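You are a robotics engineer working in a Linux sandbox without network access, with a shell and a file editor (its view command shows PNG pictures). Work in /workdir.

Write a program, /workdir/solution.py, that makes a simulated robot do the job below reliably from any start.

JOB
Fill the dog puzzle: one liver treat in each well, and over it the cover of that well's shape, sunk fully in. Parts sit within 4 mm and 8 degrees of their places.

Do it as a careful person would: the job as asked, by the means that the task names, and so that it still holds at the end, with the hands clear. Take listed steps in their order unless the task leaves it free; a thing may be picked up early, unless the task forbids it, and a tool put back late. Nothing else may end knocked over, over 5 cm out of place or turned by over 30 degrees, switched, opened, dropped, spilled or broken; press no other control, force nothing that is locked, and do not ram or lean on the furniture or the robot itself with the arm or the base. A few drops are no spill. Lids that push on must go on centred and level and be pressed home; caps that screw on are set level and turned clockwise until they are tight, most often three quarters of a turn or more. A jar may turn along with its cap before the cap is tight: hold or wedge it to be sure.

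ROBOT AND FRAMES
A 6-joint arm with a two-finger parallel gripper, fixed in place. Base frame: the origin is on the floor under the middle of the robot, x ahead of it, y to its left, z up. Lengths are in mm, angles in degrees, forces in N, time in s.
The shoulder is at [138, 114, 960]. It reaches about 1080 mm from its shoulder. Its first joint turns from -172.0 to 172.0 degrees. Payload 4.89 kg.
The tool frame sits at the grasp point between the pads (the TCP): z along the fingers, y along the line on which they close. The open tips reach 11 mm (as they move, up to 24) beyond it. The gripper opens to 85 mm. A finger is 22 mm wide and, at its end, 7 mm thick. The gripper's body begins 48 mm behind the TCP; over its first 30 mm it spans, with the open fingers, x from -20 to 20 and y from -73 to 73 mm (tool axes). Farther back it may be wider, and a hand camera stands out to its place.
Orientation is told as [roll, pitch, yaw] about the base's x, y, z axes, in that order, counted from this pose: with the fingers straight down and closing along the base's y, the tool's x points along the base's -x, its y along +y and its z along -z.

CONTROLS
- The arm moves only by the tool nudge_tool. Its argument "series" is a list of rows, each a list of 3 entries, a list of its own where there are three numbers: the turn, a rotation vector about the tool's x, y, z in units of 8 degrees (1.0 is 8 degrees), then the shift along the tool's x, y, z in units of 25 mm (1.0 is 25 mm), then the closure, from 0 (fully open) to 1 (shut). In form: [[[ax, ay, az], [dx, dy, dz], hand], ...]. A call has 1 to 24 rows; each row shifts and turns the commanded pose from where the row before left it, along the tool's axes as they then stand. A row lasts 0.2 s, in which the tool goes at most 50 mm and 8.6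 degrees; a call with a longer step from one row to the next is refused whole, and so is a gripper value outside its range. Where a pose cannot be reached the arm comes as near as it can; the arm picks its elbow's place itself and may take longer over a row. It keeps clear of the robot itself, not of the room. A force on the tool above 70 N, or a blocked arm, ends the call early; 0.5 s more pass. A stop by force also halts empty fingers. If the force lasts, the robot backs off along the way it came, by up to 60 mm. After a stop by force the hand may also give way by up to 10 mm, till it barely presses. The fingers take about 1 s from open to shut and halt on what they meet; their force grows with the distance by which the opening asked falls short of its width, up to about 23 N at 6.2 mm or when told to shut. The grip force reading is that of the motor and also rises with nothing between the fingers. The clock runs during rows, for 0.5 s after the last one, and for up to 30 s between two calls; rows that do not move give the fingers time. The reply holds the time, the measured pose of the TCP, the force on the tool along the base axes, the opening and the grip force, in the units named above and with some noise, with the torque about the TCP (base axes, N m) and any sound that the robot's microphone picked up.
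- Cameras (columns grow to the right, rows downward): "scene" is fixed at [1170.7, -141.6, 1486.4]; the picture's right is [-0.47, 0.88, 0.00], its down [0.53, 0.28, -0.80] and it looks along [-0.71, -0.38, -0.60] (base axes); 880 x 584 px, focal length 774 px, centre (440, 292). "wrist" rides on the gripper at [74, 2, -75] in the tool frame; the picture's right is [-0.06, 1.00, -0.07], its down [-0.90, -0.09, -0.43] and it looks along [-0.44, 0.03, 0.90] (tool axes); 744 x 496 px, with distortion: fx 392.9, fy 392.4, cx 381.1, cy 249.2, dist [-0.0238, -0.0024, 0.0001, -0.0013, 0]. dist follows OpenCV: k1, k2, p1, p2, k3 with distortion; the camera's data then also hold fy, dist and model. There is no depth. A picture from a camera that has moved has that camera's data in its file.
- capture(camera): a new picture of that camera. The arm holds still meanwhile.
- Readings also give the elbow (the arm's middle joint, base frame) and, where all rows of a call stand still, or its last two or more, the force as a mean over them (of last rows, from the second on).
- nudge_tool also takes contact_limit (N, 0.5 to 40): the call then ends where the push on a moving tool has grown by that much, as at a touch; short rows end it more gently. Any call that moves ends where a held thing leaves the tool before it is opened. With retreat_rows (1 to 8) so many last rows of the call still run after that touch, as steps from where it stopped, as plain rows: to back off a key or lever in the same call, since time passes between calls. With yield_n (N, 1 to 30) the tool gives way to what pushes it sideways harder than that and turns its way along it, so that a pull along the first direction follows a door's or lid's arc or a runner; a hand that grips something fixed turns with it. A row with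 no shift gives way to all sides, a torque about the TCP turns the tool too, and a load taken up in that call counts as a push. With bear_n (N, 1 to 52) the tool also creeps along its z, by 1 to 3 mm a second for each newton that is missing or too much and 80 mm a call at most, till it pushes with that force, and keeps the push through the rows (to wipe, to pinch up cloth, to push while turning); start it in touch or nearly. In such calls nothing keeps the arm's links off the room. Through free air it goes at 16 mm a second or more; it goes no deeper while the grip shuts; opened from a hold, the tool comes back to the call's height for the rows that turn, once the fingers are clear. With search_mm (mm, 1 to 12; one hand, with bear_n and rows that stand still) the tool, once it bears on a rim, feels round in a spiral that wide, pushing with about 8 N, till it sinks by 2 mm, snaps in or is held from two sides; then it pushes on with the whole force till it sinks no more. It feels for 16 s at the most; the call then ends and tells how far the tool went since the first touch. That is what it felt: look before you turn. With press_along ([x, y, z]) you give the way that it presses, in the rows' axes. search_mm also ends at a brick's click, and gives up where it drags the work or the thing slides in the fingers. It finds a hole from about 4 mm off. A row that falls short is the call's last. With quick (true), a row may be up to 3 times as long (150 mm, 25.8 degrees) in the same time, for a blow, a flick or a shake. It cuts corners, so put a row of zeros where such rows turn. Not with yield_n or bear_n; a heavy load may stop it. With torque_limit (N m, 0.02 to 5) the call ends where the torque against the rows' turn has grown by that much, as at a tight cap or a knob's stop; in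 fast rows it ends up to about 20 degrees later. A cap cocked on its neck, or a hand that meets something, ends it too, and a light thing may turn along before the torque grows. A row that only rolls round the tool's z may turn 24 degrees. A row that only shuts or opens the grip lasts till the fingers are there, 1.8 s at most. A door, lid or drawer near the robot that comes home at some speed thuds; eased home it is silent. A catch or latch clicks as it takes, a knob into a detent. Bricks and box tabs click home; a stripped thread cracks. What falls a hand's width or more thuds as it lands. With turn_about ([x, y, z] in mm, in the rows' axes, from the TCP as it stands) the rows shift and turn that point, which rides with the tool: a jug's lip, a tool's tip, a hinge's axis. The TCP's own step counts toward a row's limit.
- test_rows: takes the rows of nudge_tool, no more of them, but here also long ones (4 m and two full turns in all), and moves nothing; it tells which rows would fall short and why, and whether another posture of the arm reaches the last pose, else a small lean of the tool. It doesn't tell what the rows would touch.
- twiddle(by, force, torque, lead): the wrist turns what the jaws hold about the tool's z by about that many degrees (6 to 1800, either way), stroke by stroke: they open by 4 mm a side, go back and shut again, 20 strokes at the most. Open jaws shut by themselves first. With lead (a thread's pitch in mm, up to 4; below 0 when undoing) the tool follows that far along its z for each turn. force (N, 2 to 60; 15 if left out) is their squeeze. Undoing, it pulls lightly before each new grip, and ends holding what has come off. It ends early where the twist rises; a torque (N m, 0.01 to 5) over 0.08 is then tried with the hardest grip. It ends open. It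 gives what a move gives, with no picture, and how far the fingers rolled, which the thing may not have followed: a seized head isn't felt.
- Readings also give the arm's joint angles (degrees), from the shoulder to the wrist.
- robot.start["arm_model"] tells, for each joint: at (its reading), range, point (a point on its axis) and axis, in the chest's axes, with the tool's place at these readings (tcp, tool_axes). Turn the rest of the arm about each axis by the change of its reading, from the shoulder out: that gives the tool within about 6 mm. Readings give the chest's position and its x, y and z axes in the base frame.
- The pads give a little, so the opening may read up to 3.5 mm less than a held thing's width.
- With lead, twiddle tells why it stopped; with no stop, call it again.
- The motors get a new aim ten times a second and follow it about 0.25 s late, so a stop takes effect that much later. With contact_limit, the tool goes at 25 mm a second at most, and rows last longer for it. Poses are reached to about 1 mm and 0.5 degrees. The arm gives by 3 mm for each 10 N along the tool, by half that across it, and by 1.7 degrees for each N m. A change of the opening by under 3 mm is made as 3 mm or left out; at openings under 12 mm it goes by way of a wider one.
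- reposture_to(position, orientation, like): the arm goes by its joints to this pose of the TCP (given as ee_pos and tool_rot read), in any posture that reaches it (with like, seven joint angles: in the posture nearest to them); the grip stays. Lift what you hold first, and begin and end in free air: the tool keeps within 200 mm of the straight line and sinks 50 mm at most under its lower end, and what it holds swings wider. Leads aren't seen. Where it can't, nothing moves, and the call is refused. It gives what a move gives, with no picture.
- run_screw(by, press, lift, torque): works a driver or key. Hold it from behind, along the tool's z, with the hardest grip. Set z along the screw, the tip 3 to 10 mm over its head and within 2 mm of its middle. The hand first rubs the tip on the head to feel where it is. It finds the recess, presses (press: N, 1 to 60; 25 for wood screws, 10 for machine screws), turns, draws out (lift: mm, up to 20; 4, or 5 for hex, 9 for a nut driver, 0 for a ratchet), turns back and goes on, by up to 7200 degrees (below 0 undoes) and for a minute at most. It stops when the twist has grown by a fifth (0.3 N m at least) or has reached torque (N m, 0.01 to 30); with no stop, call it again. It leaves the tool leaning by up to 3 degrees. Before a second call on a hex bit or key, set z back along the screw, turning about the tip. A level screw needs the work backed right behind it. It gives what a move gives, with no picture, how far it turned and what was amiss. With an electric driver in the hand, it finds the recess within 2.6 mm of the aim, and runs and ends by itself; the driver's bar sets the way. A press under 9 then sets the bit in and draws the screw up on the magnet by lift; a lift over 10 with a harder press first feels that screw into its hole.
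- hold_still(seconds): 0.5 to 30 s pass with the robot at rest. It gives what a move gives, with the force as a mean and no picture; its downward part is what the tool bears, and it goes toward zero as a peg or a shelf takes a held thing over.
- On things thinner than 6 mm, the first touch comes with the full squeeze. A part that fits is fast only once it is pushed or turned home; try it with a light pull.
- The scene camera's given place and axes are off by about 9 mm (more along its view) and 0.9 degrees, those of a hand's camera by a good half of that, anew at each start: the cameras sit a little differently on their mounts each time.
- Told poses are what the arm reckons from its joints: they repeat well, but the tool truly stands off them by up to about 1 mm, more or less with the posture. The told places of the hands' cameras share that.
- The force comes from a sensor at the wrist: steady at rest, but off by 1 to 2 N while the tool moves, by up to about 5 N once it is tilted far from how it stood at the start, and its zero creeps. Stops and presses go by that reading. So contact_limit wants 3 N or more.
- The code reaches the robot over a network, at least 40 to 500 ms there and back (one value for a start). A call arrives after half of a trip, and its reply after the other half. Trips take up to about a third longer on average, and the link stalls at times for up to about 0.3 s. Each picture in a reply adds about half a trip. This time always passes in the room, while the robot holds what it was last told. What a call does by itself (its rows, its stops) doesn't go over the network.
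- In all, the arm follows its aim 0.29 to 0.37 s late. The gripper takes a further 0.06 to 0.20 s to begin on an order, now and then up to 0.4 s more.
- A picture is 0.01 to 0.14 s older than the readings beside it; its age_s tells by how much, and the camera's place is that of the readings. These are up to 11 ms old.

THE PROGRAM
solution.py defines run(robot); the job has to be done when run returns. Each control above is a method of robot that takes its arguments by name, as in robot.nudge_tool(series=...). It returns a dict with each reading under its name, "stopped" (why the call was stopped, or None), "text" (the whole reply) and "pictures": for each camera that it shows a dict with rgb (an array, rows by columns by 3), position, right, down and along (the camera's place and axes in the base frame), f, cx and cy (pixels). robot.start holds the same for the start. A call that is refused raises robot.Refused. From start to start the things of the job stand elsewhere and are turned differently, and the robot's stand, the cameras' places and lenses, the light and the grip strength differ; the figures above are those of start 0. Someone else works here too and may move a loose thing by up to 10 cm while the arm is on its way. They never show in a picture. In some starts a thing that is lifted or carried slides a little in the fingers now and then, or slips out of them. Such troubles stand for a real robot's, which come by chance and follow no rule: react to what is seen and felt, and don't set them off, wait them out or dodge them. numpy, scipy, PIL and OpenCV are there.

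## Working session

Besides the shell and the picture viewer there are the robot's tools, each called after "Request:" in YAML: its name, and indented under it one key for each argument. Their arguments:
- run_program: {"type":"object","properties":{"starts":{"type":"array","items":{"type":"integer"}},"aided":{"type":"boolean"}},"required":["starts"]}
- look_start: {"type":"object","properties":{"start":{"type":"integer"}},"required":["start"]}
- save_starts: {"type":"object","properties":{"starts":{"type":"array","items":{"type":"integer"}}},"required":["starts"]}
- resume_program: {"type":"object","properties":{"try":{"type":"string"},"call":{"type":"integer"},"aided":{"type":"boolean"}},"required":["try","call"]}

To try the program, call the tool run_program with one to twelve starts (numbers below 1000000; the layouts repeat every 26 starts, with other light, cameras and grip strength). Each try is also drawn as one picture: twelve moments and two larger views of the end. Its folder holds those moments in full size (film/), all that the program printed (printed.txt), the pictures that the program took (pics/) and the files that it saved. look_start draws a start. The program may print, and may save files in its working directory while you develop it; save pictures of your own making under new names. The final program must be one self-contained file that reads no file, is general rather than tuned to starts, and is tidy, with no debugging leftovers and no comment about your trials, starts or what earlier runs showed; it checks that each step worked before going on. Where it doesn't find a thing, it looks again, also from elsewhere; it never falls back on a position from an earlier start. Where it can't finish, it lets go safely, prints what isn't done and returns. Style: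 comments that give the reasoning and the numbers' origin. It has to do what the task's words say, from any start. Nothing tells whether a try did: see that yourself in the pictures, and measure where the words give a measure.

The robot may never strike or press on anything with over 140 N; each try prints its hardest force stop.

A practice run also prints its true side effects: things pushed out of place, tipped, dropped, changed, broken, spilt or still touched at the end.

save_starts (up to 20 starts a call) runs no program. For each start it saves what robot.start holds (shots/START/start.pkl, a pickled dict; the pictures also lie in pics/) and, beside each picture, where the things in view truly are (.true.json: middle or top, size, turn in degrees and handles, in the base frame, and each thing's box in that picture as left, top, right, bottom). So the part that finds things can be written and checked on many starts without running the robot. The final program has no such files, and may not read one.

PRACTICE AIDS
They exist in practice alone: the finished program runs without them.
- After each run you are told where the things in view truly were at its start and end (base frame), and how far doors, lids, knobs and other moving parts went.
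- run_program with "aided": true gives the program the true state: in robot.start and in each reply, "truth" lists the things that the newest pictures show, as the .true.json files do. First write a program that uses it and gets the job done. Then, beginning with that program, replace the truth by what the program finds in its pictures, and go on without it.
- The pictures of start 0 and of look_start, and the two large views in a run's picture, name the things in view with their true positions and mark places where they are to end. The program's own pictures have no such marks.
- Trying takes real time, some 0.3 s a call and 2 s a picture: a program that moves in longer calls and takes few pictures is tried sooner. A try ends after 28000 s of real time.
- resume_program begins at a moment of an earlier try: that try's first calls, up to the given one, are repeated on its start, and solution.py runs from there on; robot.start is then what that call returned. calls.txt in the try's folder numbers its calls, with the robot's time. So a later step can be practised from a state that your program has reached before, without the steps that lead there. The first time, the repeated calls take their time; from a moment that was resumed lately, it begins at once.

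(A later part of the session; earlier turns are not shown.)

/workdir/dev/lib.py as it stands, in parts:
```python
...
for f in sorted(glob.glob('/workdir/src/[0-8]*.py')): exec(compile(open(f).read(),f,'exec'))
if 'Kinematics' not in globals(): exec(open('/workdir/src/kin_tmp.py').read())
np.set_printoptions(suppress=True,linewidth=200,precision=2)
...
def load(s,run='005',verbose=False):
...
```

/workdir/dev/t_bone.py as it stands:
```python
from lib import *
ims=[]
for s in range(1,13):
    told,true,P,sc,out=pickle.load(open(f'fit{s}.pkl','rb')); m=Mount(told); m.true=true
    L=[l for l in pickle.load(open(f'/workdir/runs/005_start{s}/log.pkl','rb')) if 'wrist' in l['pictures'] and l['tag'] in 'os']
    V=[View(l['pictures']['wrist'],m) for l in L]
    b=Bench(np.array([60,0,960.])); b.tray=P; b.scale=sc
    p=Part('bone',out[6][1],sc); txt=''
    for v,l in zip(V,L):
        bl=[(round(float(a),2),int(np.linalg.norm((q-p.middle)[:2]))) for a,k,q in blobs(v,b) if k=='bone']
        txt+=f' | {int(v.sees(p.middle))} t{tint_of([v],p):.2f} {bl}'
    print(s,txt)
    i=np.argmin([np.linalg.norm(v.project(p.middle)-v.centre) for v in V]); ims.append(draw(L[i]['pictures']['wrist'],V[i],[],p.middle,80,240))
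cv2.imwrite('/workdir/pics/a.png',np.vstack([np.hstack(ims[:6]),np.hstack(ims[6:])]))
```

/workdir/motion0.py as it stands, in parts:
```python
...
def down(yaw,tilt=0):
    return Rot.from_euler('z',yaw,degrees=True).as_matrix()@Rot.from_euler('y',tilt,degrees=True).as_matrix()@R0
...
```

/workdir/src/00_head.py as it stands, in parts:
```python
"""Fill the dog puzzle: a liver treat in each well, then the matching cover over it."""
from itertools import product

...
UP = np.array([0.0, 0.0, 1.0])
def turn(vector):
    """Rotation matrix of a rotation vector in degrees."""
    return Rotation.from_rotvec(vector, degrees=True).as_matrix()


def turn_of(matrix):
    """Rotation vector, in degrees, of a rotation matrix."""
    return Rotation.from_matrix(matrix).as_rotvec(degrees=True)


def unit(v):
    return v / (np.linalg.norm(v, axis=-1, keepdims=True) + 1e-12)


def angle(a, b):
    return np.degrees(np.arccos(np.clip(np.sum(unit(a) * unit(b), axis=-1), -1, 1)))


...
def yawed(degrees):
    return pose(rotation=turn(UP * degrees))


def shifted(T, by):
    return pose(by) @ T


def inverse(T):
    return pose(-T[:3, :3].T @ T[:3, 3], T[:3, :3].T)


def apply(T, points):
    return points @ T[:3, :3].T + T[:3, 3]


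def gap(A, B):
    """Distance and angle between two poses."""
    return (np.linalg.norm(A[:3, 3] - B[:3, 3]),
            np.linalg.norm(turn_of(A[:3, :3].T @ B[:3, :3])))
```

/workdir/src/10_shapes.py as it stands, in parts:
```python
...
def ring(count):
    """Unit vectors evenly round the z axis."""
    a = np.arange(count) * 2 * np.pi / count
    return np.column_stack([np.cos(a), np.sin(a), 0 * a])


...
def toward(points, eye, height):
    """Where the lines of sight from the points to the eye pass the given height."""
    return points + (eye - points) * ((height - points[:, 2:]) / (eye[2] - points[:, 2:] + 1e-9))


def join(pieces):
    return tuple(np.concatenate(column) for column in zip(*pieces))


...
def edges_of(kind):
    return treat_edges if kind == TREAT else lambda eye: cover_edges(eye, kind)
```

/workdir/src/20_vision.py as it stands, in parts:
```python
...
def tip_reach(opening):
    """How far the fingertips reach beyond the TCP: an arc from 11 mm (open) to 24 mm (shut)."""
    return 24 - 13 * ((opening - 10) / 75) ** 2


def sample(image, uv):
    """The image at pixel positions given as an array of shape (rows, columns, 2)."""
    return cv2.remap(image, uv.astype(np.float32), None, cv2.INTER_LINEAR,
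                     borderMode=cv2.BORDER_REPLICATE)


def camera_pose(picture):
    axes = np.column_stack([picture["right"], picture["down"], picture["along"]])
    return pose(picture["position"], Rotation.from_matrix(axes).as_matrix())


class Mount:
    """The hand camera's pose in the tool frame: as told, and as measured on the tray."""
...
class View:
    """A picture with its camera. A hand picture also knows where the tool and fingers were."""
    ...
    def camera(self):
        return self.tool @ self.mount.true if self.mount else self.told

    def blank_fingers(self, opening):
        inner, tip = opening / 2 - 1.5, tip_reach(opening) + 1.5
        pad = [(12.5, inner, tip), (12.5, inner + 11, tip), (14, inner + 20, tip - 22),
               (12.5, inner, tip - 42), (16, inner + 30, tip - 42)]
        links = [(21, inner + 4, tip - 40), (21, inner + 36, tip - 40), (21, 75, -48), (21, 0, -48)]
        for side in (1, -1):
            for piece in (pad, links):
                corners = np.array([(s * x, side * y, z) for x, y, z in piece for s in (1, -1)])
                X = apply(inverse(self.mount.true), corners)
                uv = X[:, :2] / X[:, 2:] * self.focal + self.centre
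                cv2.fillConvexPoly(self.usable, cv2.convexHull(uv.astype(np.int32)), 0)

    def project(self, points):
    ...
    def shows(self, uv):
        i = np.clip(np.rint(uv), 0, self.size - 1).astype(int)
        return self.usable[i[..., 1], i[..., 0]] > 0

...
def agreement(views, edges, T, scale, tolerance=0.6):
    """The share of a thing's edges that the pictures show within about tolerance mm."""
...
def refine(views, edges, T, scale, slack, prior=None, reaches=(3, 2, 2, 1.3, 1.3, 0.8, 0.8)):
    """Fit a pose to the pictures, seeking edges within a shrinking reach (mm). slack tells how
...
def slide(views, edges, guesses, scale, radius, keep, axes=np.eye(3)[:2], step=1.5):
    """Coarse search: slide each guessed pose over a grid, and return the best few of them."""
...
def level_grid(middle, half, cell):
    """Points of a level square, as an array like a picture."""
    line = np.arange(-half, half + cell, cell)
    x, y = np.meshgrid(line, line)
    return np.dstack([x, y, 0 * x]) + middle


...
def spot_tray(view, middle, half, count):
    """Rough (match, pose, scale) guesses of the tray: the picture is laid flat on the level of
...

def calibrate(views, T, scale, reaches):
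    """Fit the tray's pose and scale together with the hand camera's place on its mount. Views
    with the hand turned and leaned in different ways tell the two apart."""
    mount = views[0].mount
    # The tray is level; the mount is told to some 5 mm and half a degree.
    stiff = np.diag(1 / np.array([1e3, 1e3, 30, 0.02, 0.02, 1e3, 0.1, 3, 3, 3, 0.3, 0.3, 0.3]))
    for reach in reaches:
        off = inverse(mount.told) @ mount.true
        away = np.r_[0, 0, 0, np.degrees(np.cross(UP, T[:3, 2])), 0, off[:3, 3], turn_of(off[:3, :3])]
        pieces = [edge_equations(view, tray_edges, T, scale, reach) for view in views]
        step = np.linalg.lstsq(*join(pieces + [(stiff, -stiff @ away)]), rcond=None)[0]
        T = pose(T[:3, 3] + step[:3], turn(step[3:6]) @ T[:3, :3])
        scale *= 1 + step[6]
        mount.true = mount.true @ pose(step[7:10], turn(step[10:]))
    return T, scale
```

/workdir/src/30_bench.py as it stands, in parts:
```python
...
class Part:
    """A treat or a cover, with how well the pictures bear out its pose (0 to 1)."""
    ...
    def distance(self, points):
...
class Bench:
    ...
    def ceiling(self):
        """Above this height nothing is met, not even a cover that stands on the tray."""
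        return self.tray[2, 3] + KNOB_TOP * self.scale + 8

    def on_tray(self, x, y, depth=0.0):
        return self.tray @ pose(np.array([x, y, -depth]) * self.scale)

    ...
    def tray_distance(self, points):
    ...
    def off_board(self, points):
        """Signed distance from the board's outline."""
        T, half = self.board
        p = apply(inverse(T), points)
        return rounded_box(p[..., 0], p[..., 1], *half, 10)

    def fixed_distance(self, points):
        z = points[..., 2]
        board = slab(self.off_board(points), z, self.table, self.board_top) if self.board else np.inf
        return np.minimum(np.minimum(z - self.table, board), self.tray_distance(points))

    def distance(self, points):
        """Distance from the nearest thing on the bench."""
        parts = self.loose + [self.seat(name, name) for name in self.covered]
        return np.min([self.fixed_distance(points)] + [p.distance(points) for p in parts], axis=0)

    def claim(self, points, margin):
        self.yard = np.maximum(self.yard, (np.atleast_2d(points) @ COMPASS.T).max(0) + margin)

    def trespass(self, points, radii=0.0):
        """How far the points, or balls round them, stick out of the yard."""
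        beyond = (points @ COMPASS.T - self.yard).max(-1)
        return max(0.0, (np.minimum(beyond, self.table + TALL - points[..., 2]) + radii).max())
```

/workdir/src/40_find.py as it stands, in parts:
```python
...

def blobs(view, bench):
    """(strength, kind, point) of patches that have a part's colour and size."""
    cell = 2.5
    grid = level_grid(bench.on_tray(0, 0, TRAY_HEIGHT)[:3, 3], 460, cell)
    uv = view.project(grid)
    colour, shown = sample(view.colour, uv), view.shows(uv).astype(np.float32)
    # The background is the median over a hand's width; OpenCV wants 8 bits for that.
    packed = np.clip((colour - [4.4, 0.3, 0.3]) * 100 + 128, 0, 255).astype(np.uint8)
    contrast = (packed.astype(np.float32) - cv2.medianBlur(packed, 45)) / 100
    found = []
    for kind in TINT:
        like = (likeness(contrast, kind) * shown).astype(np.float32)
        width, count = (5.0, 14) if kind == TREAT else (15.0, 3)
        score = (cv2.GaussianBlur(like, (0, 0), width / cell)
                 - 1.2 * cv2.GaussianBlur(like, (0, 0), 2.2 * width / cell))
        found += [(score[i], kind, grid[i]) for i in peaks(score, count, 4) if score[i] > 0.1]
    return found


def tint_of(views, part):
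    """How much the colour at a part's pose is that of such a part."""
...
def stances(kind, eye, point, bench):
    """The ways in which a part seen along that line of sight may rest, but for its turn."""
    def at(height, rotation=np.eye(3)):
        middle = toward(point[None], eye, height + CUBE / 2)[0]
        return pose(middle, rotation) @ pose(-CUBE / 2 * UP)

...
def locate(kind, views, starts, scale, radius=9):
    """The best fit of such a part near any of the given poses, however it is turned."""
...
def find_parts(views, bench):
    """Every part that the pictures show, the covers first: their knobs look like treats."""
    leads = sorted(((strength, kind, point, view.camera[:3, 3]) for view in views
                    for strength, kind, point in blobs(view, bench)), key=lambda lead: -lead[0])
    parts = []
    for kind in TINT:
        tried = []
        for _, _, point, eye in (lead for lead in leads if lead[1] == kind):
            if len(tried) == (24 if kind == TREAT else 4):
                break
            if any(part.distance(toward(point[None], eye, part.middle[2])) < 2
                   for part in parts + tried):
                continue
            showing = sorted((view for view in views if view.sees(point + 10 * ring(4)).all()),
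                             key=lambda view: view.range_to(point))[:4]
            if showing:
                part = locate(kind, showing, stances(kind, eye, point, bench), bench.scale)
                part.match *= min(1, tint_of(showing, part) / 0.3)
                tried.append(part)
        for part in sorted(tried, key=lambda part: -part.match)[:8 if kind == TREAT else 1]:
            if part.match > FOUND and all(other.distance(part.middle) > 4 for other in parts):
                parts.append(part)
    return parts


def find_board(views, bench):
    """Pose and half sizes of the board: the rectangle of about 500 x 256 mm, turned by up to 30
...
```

View /workdir/pics/a.png

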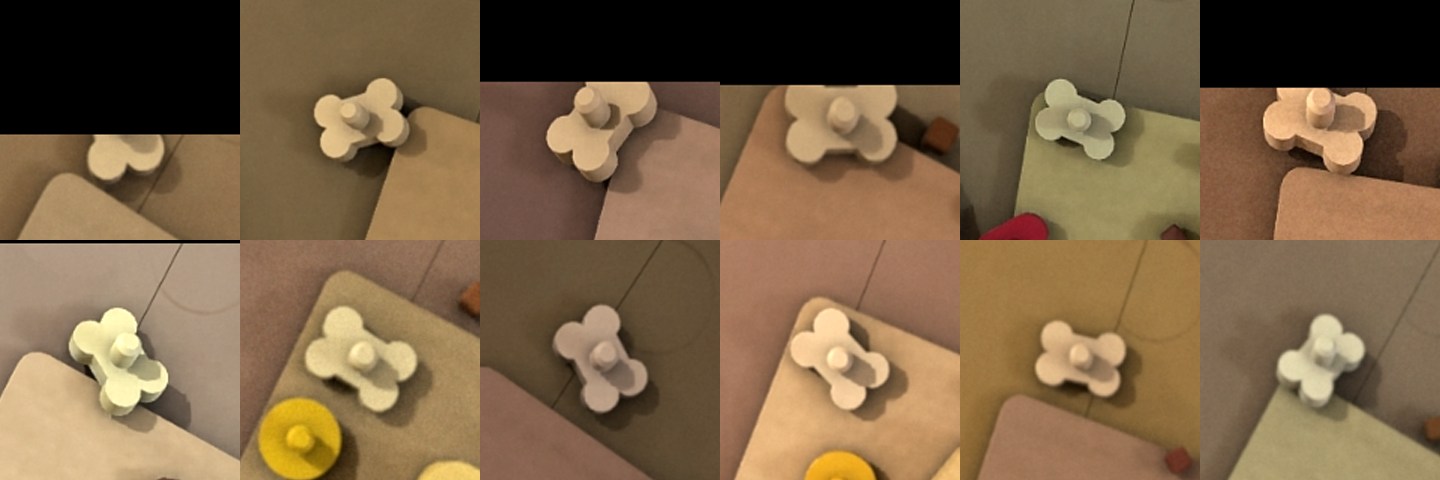

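```bash
cd /workdir/dev && python3 - <<'E'
p='/workdir/src/40_find.py'; s=open(p).read()
s=s.replace('''def blobs(view, bench):''','''def edge_field(colour, grain):
    """The edges of a flattened picture as complex numbers of size 0 to 1. They point at twice
    the angle of the gradient, so that a step up and a step down are the same."""
    edge = ((cv2.Sobel(colour, -1, 1, 0) + 1j * cv2.Sobel(colour, -1, 0, 1)) ** 2).sum(2) / 64
    return edge / (abs(edge) + 6 * grain)


def outline_score(field, rim, cells_per_mm):
    """How much of an outline, in its best turn, the edges show round each cell."""
    half = int(40 * cells_per_mm)
    best = 0
    for yaw in range(0, 360, 10):
        points, normals = apply(yawed(yaw), rim.points), apply(yawed(yaw), rim.normals)
        column, row, _ = np.rint(points * cells_per_mm).astype(int).T + half
        model = np.zeros((2 * half + 1,) * 2, np.complex64)
        np.add.at(model, (row, column), (normals[:, 0] + 1j * normals[:, 1]) ** 2 / len(points))
        best = np.maximum(best, cv2.filter2D(field.real, -1, model.real)
                          + cv2.filter2D(field.imag, -1, model.imag))
    return best


def blobs(view, bench):''')
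s=s.replace('''        found += [(score[i], kind''','''        if kind == "bone":      # as pale as wood, china and glare, but with a telling outline
            field = edge_field(colour, view.grain) * shown
            score = 0.5 * score + outline_score(field, RIM[kind], 0.97 * bench.scale / cell)
        found += [(score[i], kind''')
s=s.replace('''        colour, shown = sample(view.colour, uv), view.shows(uv)
        # Squared, a complex gradient is the same for a step up and a step down.
        slope = (cv2.Sobel(colour, -1, 1, 0) + 1j * cv2.Sobel(colour, -1, 0, 1)) / 8
        edge = (slope ** 2).sum(2)
        field, count = field + shown * edge / (abs(edge) + 6 * view.grain), count + shown
''','''        field = field + view.shows(uv) * edge_field(sample(view.colour, uv), view.grain)
        count = count + view.shows(uv)
''')
s=s.replace("24 if kind == TREAT else 4","24 if kind == TREAT else 6")
open(p,'w').write(s)
E
python3 t_bone.py; python3 t_find.py | sed 's/board.*| tr/tr/'
```

```text
1  | 0 t0.00 [(0.5, 410), (0.36, 394), (0.35, 506)] | 0 t0.79 [(0.42, 143), (0.4, 290), (0.38, 366)] | 0 t0.00 [(0.48, 411), (0.46, 142), (0.38, 215)] | 0 t0.01 [(0.48, 406), (0.34, 513), (0.34, 397)]
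2  | 0 t0.00 [(0.54, 389), (0.42, 247), (0.36, 548)] | 1 t0.49 [(0.9, 2), (0.42, 213), (0.41, 250)] | 1 t0.44 [(0.54, 393), (0.45, 1), (0.44, 247)] | 0 t0.00 [(0.51, 386), (0.43, 576), (0.43, 548)]
3  | 0 t0.26 [(0.5, 411), (0.44, 202), (0.4, 455)] | 1 t0.32 [(0.59, 2), (0.46, 419), (0.46, 362)] | 0 t0.48 [(0.5, 413), (0.49, 117), (0.41, 204)] | 0 t0.00 [(0.5, 403), (0.36, 397), (0.36, 458)]
4  | 0 t0.00 [(0.45, 389), (0.44, 445), (0.41, 208)] | 1 t0.81 [(0.6, 1), (0.4, 267), (0.39, 175)] | 0 t0.00 [(0.5, 385), (0.44, 211), (0.38, 380)] | 0 t0.01 [(0.5, 383), (0.39, 450), (0.37, 372)]
5  | 0 t0.58 [(0.56, 484), (0.46, 135), (0.44, 221)] | 1 t0.84 [(0.95, 1), (0.45, 138), (0.41, 237)] | 1 t0.88 [(0.9, 6), (0.55, 484), (0.46, 345)] | 0 t0.00 [(0.48, 340), (0.42, 482), (0.4, 444)]
6  | 0 t0.07 [(0.45, 240), (0.4, 493), (0.4, 213)] | 1 t0.68 [(0.56, 2), (0.4, 226), (0.39, 392)] | 1 t0.69 [(0.8, 2), (0.42, 240), (0.39, 255)] | 0 t0.00 [(0.36, 376), (0.34, 538), (0.34, 704)]
7  | 0 t0.00 [(0.51, 331), (0.46, 489), (0.42, 327)] | 1 t0.27 [(0.74, 0), (0.41, 318), (0.4, 280)] | 1 t0.75 [(0.5, 2), (0.48, 335), (0.4, 327)] | 0 t0.01 [(0.48, 327), (0.47, 484), (0.42, 321)]
8  | 0 t0.22 [(0.41, 329), (0.37, 424), (0.36, 448)] | 1 t0.99 [(0.83, 3), (0.43, 20), (0.4, 174)] | 1 t0.96 [(0.8, 5), (0.44, 424), (0.37, 330)] | 0 t0.00 [(0.44, 325), (0.4, 425), (0.35, 445)]
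9  | 0 t0.00 [(0.48, 360), (0.44, 158), (0.38, 539)] | 1 t0.68 [(0.98, 0), (0.47, 158), (0.4, 329)] | 0 t0.67 [(0.54, 360), (0.47, 158), (0.42, 279)] | 0 t0.00 [(0.5, 356), (0.38, 348), (0.36, 480)]
10  | 0 t0.03 [(0.51, 302), (0.42, 160), (0.4, 312)] | 1 t0.96 [(0.94, 1), (0.46, 16), (0.41, 161)] | 1 t0.97 [(0.84, 6), (0.48, 308), (0.48, 13)] | 0 t0.01 [(0.47, 302), (0.4, 683), (0.38, 307)]
11  | 0 t0.00 [(0.49, 364), (0.42, 393), (0.39, 354)] | 1 t0.64 [(0.93, 0), (0.48, 436), (0.47, 349)] | 0 t0.90 [(0.48, 368), (0.46, 474), (0.39, 393)] | 0 t0.04 [(0.49, 362), (0.43, 470), (0.38, 396)]
12  | 0 t0.06 [(0.46, 380), (0.39, 333), (0.38, 362)] | 1 t0.94 [(0.94, 1), (0.43, 412), (0.4, 364)] | 0 t0.82 [(0.48, 379), (0.39, 224), (0.38, 238)] | 0 t0.02 [(0.45, 373), (0.41, 545), (0.38, 835)]
1 8.4s 1.5s tr0.82 tr0.65 tr0.80 tr0.77 tr0.84 tr0.66 MISS bone he0.68 ho0.58(d2) sq0.72 ro0.64 he0.60 FALSE tr0.40 tr0.31
2 7.6s 1.5s tr0.85 tr0.85 tr0.87 tr0.87 tr0.83 tr0.85 bo0.73 he0.70 ho0.62 sq0.63 ro0.80 he0.68 FALSE tr0.32 tr0.30
3 8.5s 1.5s tr0.89 tr0.62 tr0.89 tr0.89 tr0.61 tr0.73 bo0.74 he0.73 ho0.77 sq0.75 ro0.71 he0.71 FALSE tr0.32
4 9.5s 1.5s tr0.80 tr0.83 tr0.82 tr0.80 tr0.63 tr0.85 bo0.62(d2) he0.65 ho0.62 sq0.64 ro0.64(d4) he0.65 FALSE tr0.30 tr0.30
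5 11.0s 1.5s tr0.70 tr0.77 tr0.82 tr0.83 tr0.73 tr0.80 bo0.75 he0.67 ho0.54(d2) sq0.60 ro0.70 he0.72 FALSE tr0.39 tr0.37
6 11.6s 1.5s tr0.68 tr0.68 tr0.57 tr0.57 tr0.45 tr0.57 bo0.69 he0.58 ho0.64 sq0.55 ro0.76(d2) he0.51 FALSE tr0.41 tr0.36 tr0.26
7 7.2s 1.5s tr0.90 tr0.82 tr0.87 tr0.80 tr0.83 tr0.83 bo0.70 he0.69 ho0.70 sq0.69 ro0.73 he0.71 FALSE tr0.36 tr0.36
8 8.3s 1.5s tr0.71 tr0.64 tr0.74 tr0.54 tr0.64 tr0.68 bo0.66 he0.61 ho0.58 sq0.59 ro0.67 he0.61 FALSE tr0.31 tr0.28
9 9.3s 1.5s tr0.88 tr0.85 tr0.65 tr0.64 tr0.85 tr0.78 bo0.66 he0.59 ho0.65 sq0.67 ro0.63 he0.62 FALSE tr0.33 tr0.32
10 8.9s 1.5s tr0.79 tr0.86 tr0.82 tr0.85 tr0.70 tr0.78 bo0.70 he0.59(d3) ho0.61 sq0.66 ro0.65 he0.60 FALSE tr0.49 tr0.37
11 8.7s 1.5s tr0.79 tr0.49 tr0.66 tr0.72 tr0.74 tr0.74 bo0.74(d8) he0.60 ho0.53(d2) sq0.59(d5) ro0.69 he0.57 FALSE tr0.38 tr0.31
12 9.8s 1.5s tr0.68 tr0.65 tr0.72 tr0.73 tr0.65 tr0.54 bo0.58(d4) he0.52 ho0.51(d2) sq0.53 ro0.64(d3) he0.58 FALSE tr0.39 tr0.38
```

```bash
cd /workdir && mv src/kin_tmp.py dev/ && cat > src/50_arm.py <<'E'


# ----------------------------------------------------------------------------------------------
# The arm.
# ----------------------------------------------------------------------------------------------
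DOWN = np.diag([-1.0, 1.0, -1.0])   # the tool's axes at roll, pitch and yaw zero
X, Y = np.eye(3)[:2]
WIDE = 85.0


class Setback(Exception):
    """A step did not work out; the hand is made safe and the step is tried anew."""


class Kinematics:
    """The arm's joints in closed form, elbow up: much of the work lies at the end of its reach,
    so that thousands of poses have to be weighed."""

    def __init__(self, start):
        model = start["arm_model"]
        point, axis = np.array(model["point"]), np.array(model["axis"])
        side = axis[1]
        self.base = point[0] + start["chest position"]
        self.upper = np.linalg.norm(np.cross(point[3] - point[1], side))
        self.fore = np.linalg.norm(np.cross(point[4] - point[3], side))
        self.offset = (point[5] - point[0]) @ side
        self.wrist = abs((point[6] - point[5]) @ axis[5])
        self.hand = (np.array(model["tcp"]) - point[5]) @ axis[6]
        # Keep off the stops, the straight elbow and the straight wrist.
        self.limits = np.delete(model["range"], 2, axis=0) + [3, -3]
        self.limits[2, 0], self.limits[4] = 9, (25, 155)

    def joints(self, T):
        """The six joint angles for a pose of the tool, or None if it is out of reach."""
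        x, y, z = T[:3, :3].T
        p = T[:3, 3] - self.hand * z - self.base
        radius = np.hypot(p[0], p[1])
        if radius < 2 * self.offset:
            return None
        pan = np.arctan2(p[1], p[0]) - np.arcsin(self.offset / radius)
        out = np.array([np.cos(pan), np.sin(pan), 0])
        pitch = np.arctan2(z @ out, -z[2])
        link = out * np.cos(pitch) + UP * np.sin(pitch)
        a, h = (p - self.wrist * link) @ out, p[2] - self.wrist * link[2]
        c = (a * a + h * h - self.upper ** 2 - self.fore ** 2) / (2 * self.upper * self.fore)
        if abs(c) > 1:
            return None
        elbow = np.arccos(c)
        lift = np.arctan2(a, h) - np.arctan2(self.fore * np.sin(elbow), self.upper + self.fore * c)
        q = np.degrees([pan, lift, elbow, lift + elbow + pitch,
                        np.arccos(np.clip(z[1] * out[0] - z[0] * out[1], -1, 1)),
                        np.arctan2(link @ y, -link @ x)])
        return q if np.all((q >= self.limits[:, 0]) & (q <= self.limits[:, 1])) else None

    def chain(self, q):
        """The tool's pose at these joint angles, and points along the forearm and the wrist."""
        pan, lift, elbow, wrist, swing, roll = np.radians(q)
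        out = np.array([np.cos(pan), np.sin(pan), 0])
        side = np.array([-out[1], out[0], 0])
        pitch = wrist - lift - elbow
        link = out * np.cos(pitch) + UP * np.sin(pitch)
        z = side * np.cos(swing) + (out * np.sin(pitch) - UP * np.cos(pitch)) * np.sin(swing)
        x = -link * np.cos(roll) - np.cross(z, link) * np.sin(roll)
        forearm = self.fore * (out * np.sin(lift + elbow) + UP * np.cos(lift + elbow))
        first = self.base + self.upper * (out * np.sin(lift) + UP * np.cos(lift)) + forearm
        second = first + self.offset * side
        tool = pose(second + self.wrist * link + self.hand * z, np.column_stack([x, np.cross(z, x), z]))
        return tool, np.array([first - forearm / 3, first, (first + second) / 2, second])

    def outward(self, T):
        return unit((T[:3, 3] - self.base) * [1, 1, 0])


@lru_cache(maxsize=None)
def hand_shape(opening):
    """The hand in the tool frame, as points on the fingers and balls for the rest: (points, radii)."""
    inner, tip = opening / 2, tip_reach(opening)
    knuckle = min(inner + 53, 75)
    back = np.array([(11, inner, tip), (11, inner + 7.5, tip), (12, inner + 17, tip - 20),
                     (14, inner + 26, tip - 40), (20, inner + 28, tip - 46),
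                     (14, knuckle, tip - 58), (14, knuckle, tip - 70)])
    back = np.vstack([np.linspace(a, b, 4) for a, b in zip(back, back[1:])])
    fingers = np.vstack([back * [x, y, 1] for x in np.linspace(-1, 1, 5) for y in (1, -1)])
    # The gripper's body, the force sensor and the last joint; the plug box; the camera.
    balls = np.array([(0, 0, -88, 44), (0, 0, -135, 44), (0, 0, -185, 44), (0, 0, -245, 55),
                      (-42, 0, -86, 30), (80, 2, -86, 24)])
    return np.vstack([fingers, balls[:, :3]]), np.r_[np.zeros(len(fingers)), balls[:, 3]]


def between(A, B, share):
    return pose(A[:3, 3] + share * (B[:3, 3] - A[:3, 3]),
                turn(share * turn_of(B[:3, :3] @ A[:3, :3].T)) @ A[:3, :3])


def paced(route):
    """Poses along route(0 to 1), a row apart, that speed up and slow down over three rows."""
    shares = np.linspace(0, 1, 41)
    poses = [route(share) for share in shares]
    # A row may go 50 mm and 8.6 degrees; the rest is left for the route's bends.
    effort = np.cumsum([0] + [max(np.divide(gap(a, b), (42, 7.2))) for a, b in zip(poses, poses[1:])])
    count = int(effort[-1]) + 4
    speed = np.minimum(1, np.minimum(np.arange(1, count + 1), np.arange(count, 0, -1)) / 4)
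    return [route(share)
            for share in np.interp(np.cumsum(speed) / speed.sum() * effort[-1], effort, shares)]


class Arm:
    def __init__(self, robot):
        self.robot, self.reading = robot, robot.start
        self.kinematics = Kinematics(robot.start)
        self.aim = self.pose            # rows count from the commanded pose, which isn't told
        self.closure = 0.0

    @property
    def pose(self):
        rotation = Rotation.from_euler("xyz", self.reading["tool_rot"], degrees=True).as_matrix()
        return pose(self.reading["ee_pos"], rotation @ DOWN)

    @property
    def joints(self):
        return np.delete(self.reading["joint angles"], 2)

    @property
    def opening(self):
        return self.reading["opening"]

    def follow(self, path, **options):
        """Go through the poses, one a row. Returns why that was cut short, or None."""
        for first in range(0, len(path), 24):
            rows = []
            for T in path[first:first + 24]:
                step, self.aim = inverse(self.aim) @ T, T
                rows.append([(turn_of(step[:3, :3]) / 8).tolist(), (step[:3, 3] / 25).tolist(),
                             self.closure])
            try:
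                self.reading = self.robot.nudge_tool(series=rows, **options)
            except self.robot.Refused as refusal:
                self.aim = self.pose
                raise Setback(f"a move was refused ({refusal})")
            if self.reading["stopped"] or "bear_n" in options:
                self.aim = self.pose
                return self.reading["stopped"]
        # The joints stick by some 0.5 mm, at random: only a lasting difference is taken over.
        self.aim = between(self.aim, self.pose, 0.25 if gap(self.aim, self.pose)[0] < 4 else 1)
        return None

    def glide(self, route):
        stopped = self.follow(paced(route))
        if stopped:
            raise Setback(f"a move was cut short ({stopped})")

    def move(self, goal):
        start = self.aim
        self.glide(lambda share: between(start, goal, share))

    def feel(self, goal, slow=12.0, force=4.0):
        """Go straight to the goal, but stop at a touch; returns whether there was one. A stop
        comes 0.3 s late, so the last stretch is gone at 10 mm/s, which keeps the push near 10 N."""
        start, (length, swing) = self.aim, gap(self.aim, goal)
        length = max(length, swing, 0.1)
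        left = np.r_[np.arange(0, min(slow, length), 2.0), np.arange(slow, length, 5.0)]
        return bool(self.follow([between(start, goal, 1 - rest / length) for rest in left[::-1]],
                                contact_limit=force))

    def grip(self, opening):
        self.closure = float(np.clip(1 - opening / WIDE, 0, 1))
        self.follow([self.aim])
E
cat > src/60_plan.py <<'E'


# ----------------------------------------------------------------------------------------------
# Planning. Choices are weighed by a cost in which one point is about one degree of lean.
# ----------------------------------------------------------------------------------------------
LIFT = 18.0         # the first stretch up from a grasp, which is gone straight
SPARE = 8.0         # by how much the fingers are wider than a part that they go over
REGRASP = 35.0      # the cost of setting a part down on the way and taking it anew
LEANS = (0, 6, 12, 18, 24, 30, 36, 42, 48, 55, 65, 75)

Grip = namedtuple("Grip", "cost tool held width")   # the tool in the part's frame, and the reverse


def leaning(yaw, lean):
    """Tool axes, leaned about the closing line. Positive leans bring the camera side up."""
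    return turn(yaw * UP) @ DOWN @ turn(lean * Y)


def pads_at(yaw, lean, height, width, aside=0.0):
    """The tool's pose with the pads on the z axis and their lowest corner at the given height.
    The more they lean, the nearer that corner comes to the axis, to keep them across it."""
    side = -1 if lean >= 0 else 1
    corner = np.array([11 * side, 0, tip_reach(width)])
    offset = 11 * side * max(0, 1 - abs(lean) / 35) + aside
    return pose(leaning(yaw, 0) @ X * offset + height * UP, leaning(yaw, lean)) @ pose(-corner)


@lru_cache(maxsize=None)
def grips(is_treat, scale):
    result = []
    for lean in sorted({sign * lean for lean in LEANS for sign in (1, -1)}):
        cost = 0.5 * lean if lean > 0 else -0.8 * lean
        if is_treat:
            # By its upper half, so that it can be let down into the pit. If need be also off its
            # middle, by less, or askew: the closing pads then turn it square.
            width = CUBE * scale
            for yaw, aside, askew, higher in product(range(0, 360, 90), (0, 5, -5),
                                                     (0, 15, -15, 30, -30), (0, 2)):
                height = 0.48 * width - 4.5 * min(1, abs(lean) / 35) + higher
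                tool = pads_at(yaw, lean, height, width, aside)
                result.append(Grip(cost + 2 * abs(aside) + 0.8 * abs(askew) + 8 * higher,
                                   yawed(askew) @ tool, inverse(tool), width + abs(askew) / 7))
        else:
            # By the knob, down to just over the plate.
            width = 2 * KNOB_RADIUS * scale
            for yaw in range(0, 360, 10):
                tool = pads_at(yaw, lean, PLATE * scale + 2.5, width)
                result.append(Grip(cost, tool, inverse(tool), width))
    return result


def cheapest(options, further_cost):
    """The best of (cost, choice) pairs. The further cost is reckoned only while it can matter."""
    best = (np.inf, None)
    for cost, choice in sorted(options, key=lambda option: option[0]):
        if cost >= best[0]:
            break
        best = min(best, (cost + further_cost(choice), choice), key=lambda option: option[0])
    return best


class Planner:
    def __init__(self, arm, bench):
        self.arm, self.bench, self.kinematics = arm, bench, arm.kinematics

    def body(self, T, opening, held=None):
        """Hand, wrist, forearm and what is held, at a pose of the tool: (points, radii)."""
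        points, radii = hand_shape(round(opening))
        pieces, q = [(apply(T, points), radii)], self.kinematics.joints(T)
        if q is not None:
            pieces.append((self.kinematics.chain(q)[1], np.array([45.0, 62, 50, 62])))
        if held:
            pieces.append((apply(T, held.skin), np.zeros(len(held.skin))))
        return join(pieces)

    def strain(self, T):
        """The cost of a posture from which the tool can also rise a little."""
        both = [self.kinematics.joints(T)]
        if both[0] is not None:
            both.append(self.kinematics.joints(shifted(T, LIFT * UP)))
        if both[-1] is None:
            return np.inf
        return (0.6 * max(0, 26 - min(q[2] for q in both)) + max(0, abs(both[0][5]) - 166)
                + 0.3 * angle(T[:3, 2], -UP) + 0.015 * abs(both[0][5] - self.arm.joints[5]))

    def risk(self, T, opening):
        """The cost of coming near things. Poses are known to about a millimetre."""
        points, radii = self.body(T, opening)
        clearance = (self.bench.distance(points) - radii).min()
        if clearance < 0.8:
            return np.inf
        return 2.5 * max(0, 5 - clearance) ** 2 + 1.5 * self.bench.trespass(points, radii)

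    def above(self, T, opening, held=None):
        """The pose raised clear of everything, and drawn in as far as the reach asks."""
        points, radii = self.body(T, opening, held)
        T = shifted(T, UP * max(0, self.bench.ceiling - (points[:, 2] - radii).min()))
        for pull in range(0, 120, 3):
            drawn = shifted(T, -pull * self.kinematics.outward(T))
            if self.kinematics.joints(drawn) is not None:
                return drawn
        return T

    def delivery(self, held, well, near=None):
        """(cost, pose of the tool) for letting the held part go in that well."""
        seat = self.bench.seat(held.kind, well).pose
        opening = CUBE * held.scale + 6
        options = []
        for yaw in range(0, 360, PERIOD[held.kind]):
            T, drop = seat @ yawed(yaw) @ inverse(held.pose), 0
            if near is not None and gap(T, near)[1] > 40:
                continue
            if held.kind == TREAT:
                # The fingers don't fit into the pit, but mostly into the step above it.
                drops = np.arange(6.0, 34.0)
                tips = apply(T, hand_shape(round(opening))[0])
                tips = tips[tips[:, 2] < tips[:, 2].min() + 12]
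                free = self.bench.tray_distance(tips + drops[:, None, None] * UP).min(1) > 1.5
                drop = drops[np.argmax(free)]
                T = shifted(T, drop * UP)
            change = 0 if near is None else gap(T, near)[1]
            options.append((self.strain(T) + 0.7 * max(0, drop - 12) + 0.2 * change, T))
        return cheapest(options, lambda T: self.risk(shifted(T, UP * 10 * (held.kind == TREAT)), opening))

    def free_spot(self):
        """An empty place on the board, within easy reach."""
        bench = self.bench
        spots = level_grid(bench.on_tray(0, 0, TRAY_HEIGHT)[:3, 3], 300, 10).reshape(-1, 3)
        room = [-bench.off_board(spots) + 12, bench.tray_distance(spots + 3 * UP) - 5]
        room += [part.distance(spots + 3 * UP) for part in bench.loose]
        far = np.linalg.norm((spots - self.kinematics.base)[:, :2], axis=1)
        return spots[np.argmax(np.minimum(np.min(room, axis=0), 55) - 0.15 * np.maximum(far - 830, 0)
                               - 0.01 * np.linalg.norm(spots - self.arm.pose[:3, 3], axis=1))]

    def parking(self, held, spot):
        """(cost, pose of the tool) for setting the held part down there, as level as may be."""
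        options, skin = [], held.skin
        for lean in np.arange(-30, 61, 3):
            R = leaning(0, lean)
            tilt = angle(R @ held.pose[:3, 2], UP)
            foot = (R @ held.middle) * [1, 1, 0] + (skin @ R[2]).min() * UP
            options += [(1.5 * tilt, (yaw, pose(-foot, R))) for yaw in range(0, 360, 20)]

        def tool(choice):
            return pose(spot) @ yawed(choice[0]) @ choice[1]

        def further_cost(choice):
            cost = self.strain(tool(choice))
            return cost + self.risk(shifted(tool(choice), 3 * UP), 24) if cost < np.inf else cost

        cost, choice = cheapest(options, further_cost)
        return cost, choice and tool(choice)

    def grasp(self, part, well, failed):
        """The best grip for taking the part to that well, or None. Failed tool poses are shunned."""
        options, onward = [], {}
        for grip in grips(part.kind == TREAT, part.scale):
            T = part.pose @ grip.tool
            cost = grip.cost + self.strain(T)
            if cost < np.inf:
                cost += sum(40 * (np.array(gap(T, other)) < (12, 25)).all() for other in failed)
                options.append((cost, grip))

        def further_cost(grip):
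            cost = self.risk(part.pose @ grip.tool, grip.width + SPARE)
            key = grip.held.tobytes()
            if cost < np.inf and key not in onward:
                onward[key] = self.delivery(Part(part.kind, grip.held, part.scale), well)[0]
            return cost + min(onward.get(key, 0), REGRASP)

        return cheapest(options, further_cost)[1]

    def viewpoint(self, mount, target, distance, sight, slant, held=None, like=None, roll=None):
        """A pose from which the camera sees the target, slant degrees off the tool's z; as far as
        may be along the given line of sight, and turned like a given pose or to a given roll."""
        ray = turn(-slant * Y) @ UP
        tilts = [np.eye(3)] + [turn(lean * axis) for lean in (10, 20, 32, 45, 58) for axis in ring(8)]
        upright = [leaning(yaw, 0) for yaw in range(0, 360, 15)]
        if like is not None:
            upright.append(like[:3, :3])
        options = []
        for R, stretch in product((tilt @ R for tilt in tilts for R in upright), (1, 1.2, 1.5)):
            T = pose(target - R @ (mount.true[:3, 3] + ray * distance * stretch), R)
            q = self.kinematics.joints(T)
            if q is not None:
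                cost = (angle(R @ ray, sight) + 60 * (stretch - 1) + 0.3 * max(0, 26 - q[2])
                        + 0.05 * abs(q - self.arm.joints).max())
                cost += 0 if like is None else 0.6 * gap(T, like)[1]
                cost += 0 if roll is None else 0.5 * abs(q[5] - roll)
                options.append((cost, T))

        def further_cost(T):
            points, radii = self.body(T, self.arm.opening, held)
            if (points[:, 2] - radii).min() < self.bench.ceiling:
                return np.inf
            return 2 * self.bench.trespass(points, radii)

        return cheapest(options, further_cost)[1]

    def route(self, goal, held=None):
        """A way between two raised poses. It follows the joints, so it stays within their ranges,
        and it bulges upward and inward as far as is needed to stay high and in the yard."""
        first, last = self.arm.joints, self.kinematics.joints(goal)
        if last is None:
            raise Setback("a pose is out of reach")

        def bulged(lift, pull):
            def route(share):
                T = self.kinematics.chain(first + share * (last - first))[0]
                bulge = np.sin(np.pi / 2 * min(1, 3 * share, 3 - 3 * share))
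                return shifted(T, bulge * (lift * UP - pull * self.kinematics.outward(T)))
            return route

        def fault(route):
            measures = []
            for T in map(route, np.linspace(0, 1, 25)):
                points, radii = self.body(T, self.arm.opening, held)
                measures.append((3 * max(0, self.bench.ceiling - 3 - (points[:, 2] - radii).min()),
                                 self.bench.trespass(points, radii),
                                 100 * (self.kinematics.joints(T) is None)))
            allowed = np.linspace(measures[0], measures[-1], len(measures))
            return 20 * np.maximum(measures - allowed, 0).max(0).sum()

        return cheapest([(lift + 0.5 * pull, bulged(lift, pull))
                         for lift in (0, 15, 35, 70, 120) for pull in (0, 25, 60, 120, 200)], fault)[1]
E
cat > src/70_job.py <<'E'


# ----------------------------------------------------------------------------------------------
# The job.
# ----------------------------------------------------------------------------------------------
class Job:
    def __init__(self, robot):
        self.robot, self.arm = robot, Arm(robot)
        self.mount = Mount(inverse(self.arm.pose) @ camera_pose(robot.start["pictures"]["wrist"]))
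        self.bench = Bench(self.arm.kinematics.base)
        self.plan = Planner(self.arm, self.bench)
        self.held = None            # the part in the fingers, posed in the tool frame
        self.failed = []            # poses of the tool at which a grasp came to nothing

    # Moving and looking

    def rise(self):
        top = self.plan.above(self.arm.aim, self.arm.opening, self.held)
        start, height = self.arm.aim, top[2, 3] - self.arm.aim[2, 3]
        if height > 4:
            straight = min(LIFT / height, 0.7)
            self.arm.glide(lambda share: between(shifted(start, share * height * UP),
                                                 shifted(top, (share - 1) * height * UP),
                                                 max(0, share - straight) / (1 - straight)))

    def travel(self, goal):
        self.rise()
        self.arm.glide(self.plan.route(goal, self.held))

    def look(self):
        picture = self.robot.capture(camera="wrist")["pictures"]["wrist"]
        return View(picture, self.mount, self.arm.opening)

    def look_at(self, target, distance, sight=-UP, slant=12, **turned):
        goal = self.plan.viewpoint(self.mount, target, distance, sight, slant, self.held, **turned)
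        if goal is None:
            raise Setback("there is nowhere to look from")
        self.travel(goal)
        return self.look()

    # Finding things

    def find_tray(self):
        bench = self.bench
        scene = View(self.robot.start["pictures"]["scene"])
        eye = scene.camera
        middle = toward(apply(eye, 1000 * UP)[None], eye[:3, 3], 805)[0]
        _, bench.tray, bench.scale = spot_tray(scene, middle, 600, 1)[0]
        bench.claim(bench.tray[:3, 3], 80)
        view = self.look_at(bench.tray[:3, 3], 400, slant=20, roll=0)
        match, T, scale = spot_tray(view, bench.tray[:3, 3], 220, 1)[0]
        note("spot", match)  #D
        bench.tray, bench.scale = calibrate([view], T, scale, (8, 6, 4, 3, 2))
        bench.claim(apply(bench.tray, TRAY.points * bench.scale), 30)
        views = [view]
        # Seen from several sides, with the hand rolled to either stop.
        for roll, aside in ((-75, (0.35, 0)), (-150, (0, 0)), (0, (0, 0.45)), (75, (-0.35, 0)), (150, (0, -0.1))):
            outward = self.arm.kinematics.outward(bench.tray)
            sight = aside[0] * np.cross(UP, outward) + aside[1] * outward - UP
            views.append(self.look_at(bench.tray[:3, 3], 270, sight, slant=16, roll=roll))
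        T = align_mount(views, bench.tray, bench.scale)
        bench.tray, bench.scale = calibrate(views, T, bench.scale, (10, 8, 6, 4, 3, 2, 2, 2))
        note("tray", bench.tray, bench.scale, [agreement([v], tray_edges, bench.tray, bench.scale) for v in views], inverse(self.mount.told) @ self.mount.true)  #D
        keep("cal", told=self.mount.told, true=self.mount.true, tray=bench.tray, scale=bench.scale)  #D

    def survey(self):
        bench = self.bench
        if self.arm.opening < WIDE - 5:
            self.rise()
            self.arm.grip(WIDE)
        spots = ((-210, -120), (-210, 110), (0, 130), (210, 110), (210, -120), (0, -160))
        views = [self.look_at(bench.on_tray(x, y, TRAY_HEIGHT)[:3, 3], 360, slant=20) for x, y in spots]
        bench.board = bench.board or find_board(views, bench)
        seats = [bench.seat(kind, well) for well in WELLS for kind in (well, TREAT)]
        bench.loose = [part for part in find_parts(views, bench)
                       if not any(seat.kind == part.kind and gap(seat.pose, part.pose)[0] < 7 for seat in seats)]
        for part in bench.loose:
            if part.match > 0.52:
                bench.claim(part.middle, 45)
        note("survey", bench.board, *[(p.kind, p.match, p.pose) for p in bench.loose])  #D

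    def track_tray(self, views):
        bench = self.bench
        T = refine(views, bench.tray_edges, bench.tray, bench.scale, (3, 3, 0.3, 0.01, 0.01, 2))
        match = agreement(views[-1:], bench.tray_edges, T, bench.scale)
        note("track", match, inverse(bench.tray) @ T)  #D
        bench.tray = T

    def track_held(self, view):
        held = self.held
        edges, T = edges_of(held.kind), view.tool @ held.pose
        slack = (0.3, 0.1, 0.5, 0.05, 0.3, 0.05) if held.kind == TREAT else (1, 1, 0.5, 0.3, 1, 3)
        T = refine([view], edges, T, held.scale, slack, (T, view.tool[:3, :3]))
        self.held = Part(held.kind, inverse(view.tool) @ T, held.scale, agreement([view], edges, T, held.scale))
        note("held", self.held.match, inverse(held.pose) @ self.held.pose, truth(held.kind, T, held.scale))  #D
        keep("held", kind=held.kind, before=held.pose, after=self.held.pose)  #D
        view.blank(apply(view.tool, self.held.skin))

    # Handling

    def pick(self, kind, well):
        bench, arm = self.bench, self.arm
        if not any(part.kind == kind for part in bench.loose):
            self.survey()
        parts = [part for part in bench.loose if part.kind == kind]
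        if not parts:
            raise Setback(f"no {kind} was found")
        part = max(parts, key=lambda part: part.match)
        bench.loose.remove(part)
        if arm.opening < WIDE - 5:
            self.rise()
            arm.grip(WIDE)
        grip = self.plan.grasp(part, well, self.failed)
        views = [self.look_at(part.middle, 190, slant=6, like=grip and part.pose @ grip.tool)]
        for _ in range(3):
            eye = views[-1].camera[:3, 3]
            part = locate(kind, views, stances(kind, eye, part.middle, bench) + [part.pose], bench.scale)
            note("part", kind, part.match, tint_of(views, part), part.pose, truth(kind, part.pose, part.scale))  #D
            if min(part.match, agreement(views[-1:], edges_of(kind), part.pose, part.scale) + 0.1) < FOUND:
                bench.loose = []
                raise Setback(f"the {kind} is not where it was")
            bench.claim(part.middle, 45)
            grip = self.plan.grasp(part, well, self.failed)
            if grip is None:
                part.match = 0
                bench.loose.append(part)
                raise Setback(f"the {kind} can't be got at")
            goal = part.pose @ grip.tool
            top = self.plan.above(shifted(goal, 50 * UP), grip.width)
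            if len(views) > 1 and gap(arm.aim, top)[1] < 30:
                break
            self.travel(top)
            views.append(self.look())
        note("grip", grip.cost, goal, self.plan.kinematics.joints(goal), self.plan.risk(goal, grip.width + SPARE))  #D
        arm.grip(grip.width + SPARE)
        arm.move(top)
        if arm.feel(shifted(goal, LIFT * UP), slow=0) or (arm.feel(goal) and gap(arm.pose, goal)[0] > 2):
            self.failed.append(goal)
            bench.loose.append(part)
            raise Setback(f"the fingers met something above the {kind}")
        arm.grip(0)
        note("shut", arm.opening, arm.reading["ft_force"])  #D
        if not -5 < arm.opening - CUBE * part.scale < 3:
            self.failed.append(goal)
            bench.loose.append(part)
            arm.grip(max(arm.opening, grip.width) + SPARE)
            raise Setback(f"the fingers missed the {kind}")
        self.held = Part(kind, grip.held, part.scale)
        self.rise()

    def let_go(self, spare):
        self.arm.grip(max(self.arm.opening, CUBE * self.bench.scale) + spare)
        self.held = None
        self.rise()

    def park(self):
        goal = self.plan.parking(self.held, self.plan.free_spot())[1]
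        note("park", goal)  #D
        self.travel(self.plan.above(goal, self.arm.opening, self.held))
        self.arm.feel(shifted(goal, LIFT * UP), slow=0) or self.arm.feel(shifted(goal, -3 * UP))
        self.bench.loose.append(Part(self.held.kind, self.arm.pose @ self.held.pose, self.bench.scale))
        self.let_go(SPARE)

    def deliver(self, well):
        bench, arm = self.bench, self.arm
        cost, goal = self.plan.delivery(self.held, well)
        note("deliver", well, cost, goal)  #D
        if cost > REGRASP + 5:
            raise Setback("the well can't be reached with this grip")
        views = [self.look_at(bench.on_tray(*WELLS[well])[:3, 3], 185, slant=4, like=goal)]
        for last in (False, True):
            self.track_held(views[-1])
            self.track_tray(views)
            keep("well", well=well, tray=bench.tray, filled=well in bench.filled, last=last, held=(self.held.kind, self.held.pose))  #D
            goal = self.plan.delivery(self.held, well, near=goal)[1]
            if goal is None:
                raise Setback("the well can't be reached with this grip")
            if not last:
                self.travel(self.plan.above(goal, arm.opening, self.held))
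                views.append(self.look())
        kind = self.held.kind
        if kind == TREAT:
            touched = arm.feel(shifted(goal, LIFT * UP), slow=0) or arm.feel(goal, slow=18)
            note("drop", touched, inverse(bench.seat(kind, well).pose) @ arm.pose @ self.held.pose)  #D
            if touched:
                raise Setback("the treat met something above its pit")
            self.let_go(6)
            bench.filled.add(well)
        else:
            touched = arm.feel(shifted(goal, 13 * UP), slow=0) or arm.feel(shifted(goal, -4 * UP), slow=18, force=6)
            note("sink", touched, inverse(bench.seat(kind, well).pose) @ arm.pose @ self.held.pose, arm.reading["ft_force"])  #D
            if arm.pose[2, 3] > goal[2, 3] + 2.5:
                raise Setback("the cover caught on the rim")
            self.let_go(SPARE)
            bench.covered.add(well)
        arm.grip(WIDE)
        self.look_at(bench.on_tray(*WELLS[well])[:3, 3], 170, slant=6, like=arm.aim)
        note("result", truth(kind, bench.seat(kind, well).pose, bench.scale))  #D
        keep("after", well=well, tray=bench.tray, kind=kind)  #D

    def recover(self):
        if self.held and self.arm.opening < 8:
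            self.held = None
            self.bench.loose = []
        self.rise()
        if self.held:
            self.park()

    def fit(self, kind, well):
        for _ in range(6):
            try:
                self.recover()
                self.pick(kind, well)
                self.deliver(well)
                return
            except Setback as setback:
                note("SETBACK", str(setback), self.arm.opening)  #D


def run(robot):
    job = Job(robot)
    job.find_tray()
    for well in WELLS:
        job.fit(TREAT, well)
    for well in WELLS:
        job.fit(well, well)
E
cat > src/90_debug.py <<'E'


# ---- development only
import pickle as _pickle, time as _time, traceback as _tb
_S = {"n": 0, "truth": [], "keep": [], "clock": 0, "calls": 0, "f": None}
def _fmt(a):
    if isinstance(a, np.ndarray) and a.shape == (4, 4):
        return "<%.1f %.1f %.1f y%.1f t%.1f>" % (*a[:3, 3], np.degrees(np.arctan2(a[1, 0], a[0, 0])), min(angle(a[:3, 2], UP), 180 - angle(a[:3, 2], UP)))
    if isinstance(a, (list, tuple, np.ndarray)): return "[" + " ".join(map(_fmt, a)) + "]"
    if isinstance(a, (float, np.floating)): return "%.2f" % a
    return str(a)
def note(*a):
    print("%4.0f c%d p%d" % (_S["clock"], _S["calls"], _S["n"]), *map(_fmt, a), file=_S["f"], flush=True)
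def keep(tag, **kw): _S["keep"].append(dict(tag=tag, n=_S["n"], **kw))
def truth(kind, T, scale):
    mid = apply(T, np.array([0, {"heart": -1.9, "house": 3.45}.get(kind, 0), 8 if kind == TREAT else 15]) * scale)
    c = [t for t in _S["truth"] if t["name"] in ("liver " + kind, kind + " cover")]
    if not c: return ""
    t = min(c, key=lambda t: np.linalg.norm(t["centre"] - mid)); p = PERIOD[kind]
    return "TRUE " + _fmt(np.round(t["centre"] - mid, 1)) + " dy%.0f t%s" % (0 if kind == "round" else (t["yaw"] - np.degrees(np.arctan2(T[1, 0], T[0, 0])) + p / 2) % p - p / 2, t["tilt"])
class _Proxy:
    def __init__(self, robot): self.r = robot; self.start = robot.start; self.Refused = robot.Refused; self.last = robot.start
    def nudge_tool(self, **kw):
        r = self.last = self.r.nudge_tool(**kw); _S["clock"] = r["clock"]; _S["calls"] += 1
        if r["stopped"] and "as much as was asked" not in r["stopped"]: note("STOP", r["stopped"], r["ee_pos"], r["opening"])
        if "search_mm" in kw: note("SEARCH", r["text"].splitlines()[-1])
        return r
    def capture(self, **kw):
        r = self.r.capture(**kw); _S["n"] += 1; _S["calls"] += 1; _S["truth"] = r.get("truth", [])
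        p = dict(r["pictures"][kw["camera"]]); p["rgb"] = cv2.imencode(".png", p["rgb"])[1]
        keep("pic", pic=p, truth=_S["truth"], opening=self.last["opening"]); return {"pictures": r["pictures"]}
_run = run
def run(robot):
    _S["f"] = open("log.txt", "w"); t0 = _time.time()
    try: _run(_Proxy(robot))
    except Exception: note("CRASH", _tb.format_exc()); print(_tb.format_exc()[-400:])
    note("END", _time.time() - t0, _time.process_time()); _pickle.dump(_S["keep"], open("keep.pkl", "wb"))
E
cat > build.sh <<'E'
#!/bin/sh
# build.sh dev|final
cd /workdir
if [ "$1" = final ]; then cat src/[0-8]*.py | grep -v '#D$' > solution.py; else cat src/[0-9]*.py $2 > solution.py; fi
python3 -c "exec(open('solution.py').read())" && wc -l solution.py
E
chmod +x build.sh
python3 - <<'E'
p='/workdir/src/00_head.py'; s=open(p).read()
s=s.replace("from itertools","from collections import namedtuple\nfrom functools import lru_cache\nfrom itertools"); open(p,'w').write(s)
p='/workdir/src/20_vision.py'; s=open(p).read()
s=s.replace('''    def blank_fingers(self, opening):''','''    def blank(self, points):
        """Leave out of account what a convex body with these corners hides."""
        hull = cv2.convexHull(self.project(points).astype(np.int32))
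        cv2.fillConvexPoly(self.usable, hull, 0)
        cv2.polylines(self.usable, [hull], True, 0, 9)
        self.spread = {}

    def blank_fingers(self, opening):''')
s=s.replace('''def calibrate(views''','''def align_mount(views, T, scale):
    """First guess at the camera's shift on its mount: that shift turns with the hand, and so makes
    the tray seem to lie somewhere else in each view. Returns the tray's pose."""
    mount, pieces = views[0].mount, [(0.1 * np.eye(6), np.zeros(6))]
    for view in views:
        seems = slide([view], tray_edges, [T], scale, radius=36, keep=1, step=2.0)[0]
        sight = unit(T[:3, 3] - view.camera[:3, 3])
        across = np.eye(3) - np.outer(sight, sight)
        pieces.append((np.hstack([across, -across @ view.camera[:3, :3]]),
                       across @ (seems[:3, 3] - T[:3, 3])))
    step = np.linalg.lstsq(*join(pieces), rcond=None)[0]
    mount.true = mount.true @ pose(step[3:])
    return shifted(T, step[:3])


def calibrate(views''')
open(p,'w').write(s)
p='/workdir/src/30_bench.py'; s=open(p).read()
s=s.replace('''        """Above this height nothing is met, not even a cover that stands on the tray."""
        return self.tray[2, 3] + KNOB_TOP * self.scale + 8
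''','''        """The height at which the hand and what it carries pass over everything in the yard."""
        knobs = [part.pose[2, 3] + KNOB_TOP * self.scale for part in self.parts if part.kind != TREAT]
        return max([self.tray[2, 3] + 4] + knobs) + 16

    @property
    def parts(self):
        return self.loose + [self.seat(name, name) for name in self.covered]
''')
s=s.replace('''        parts = self.loose + [self.seat(name, name) for name in self.covered]
        return np.min([self.fixed_distance(points)] + [p.distance(points) for p in parts], axis=0)''','''        return np.min([self.fixed_distance(points)] + [p.distance(points) for p in self.parts], axis=0)''')
open(p,'w').write(s)
p='/workdir/dev/lib.py'; s=open(p).read()
s=s.replace("if 'Kinematics' not in globals(): exec(open('/workdir/src/kin_tmp.py').read())","""exec(open('/workdir/src/90_debug.py').read()); fmt=_fmt
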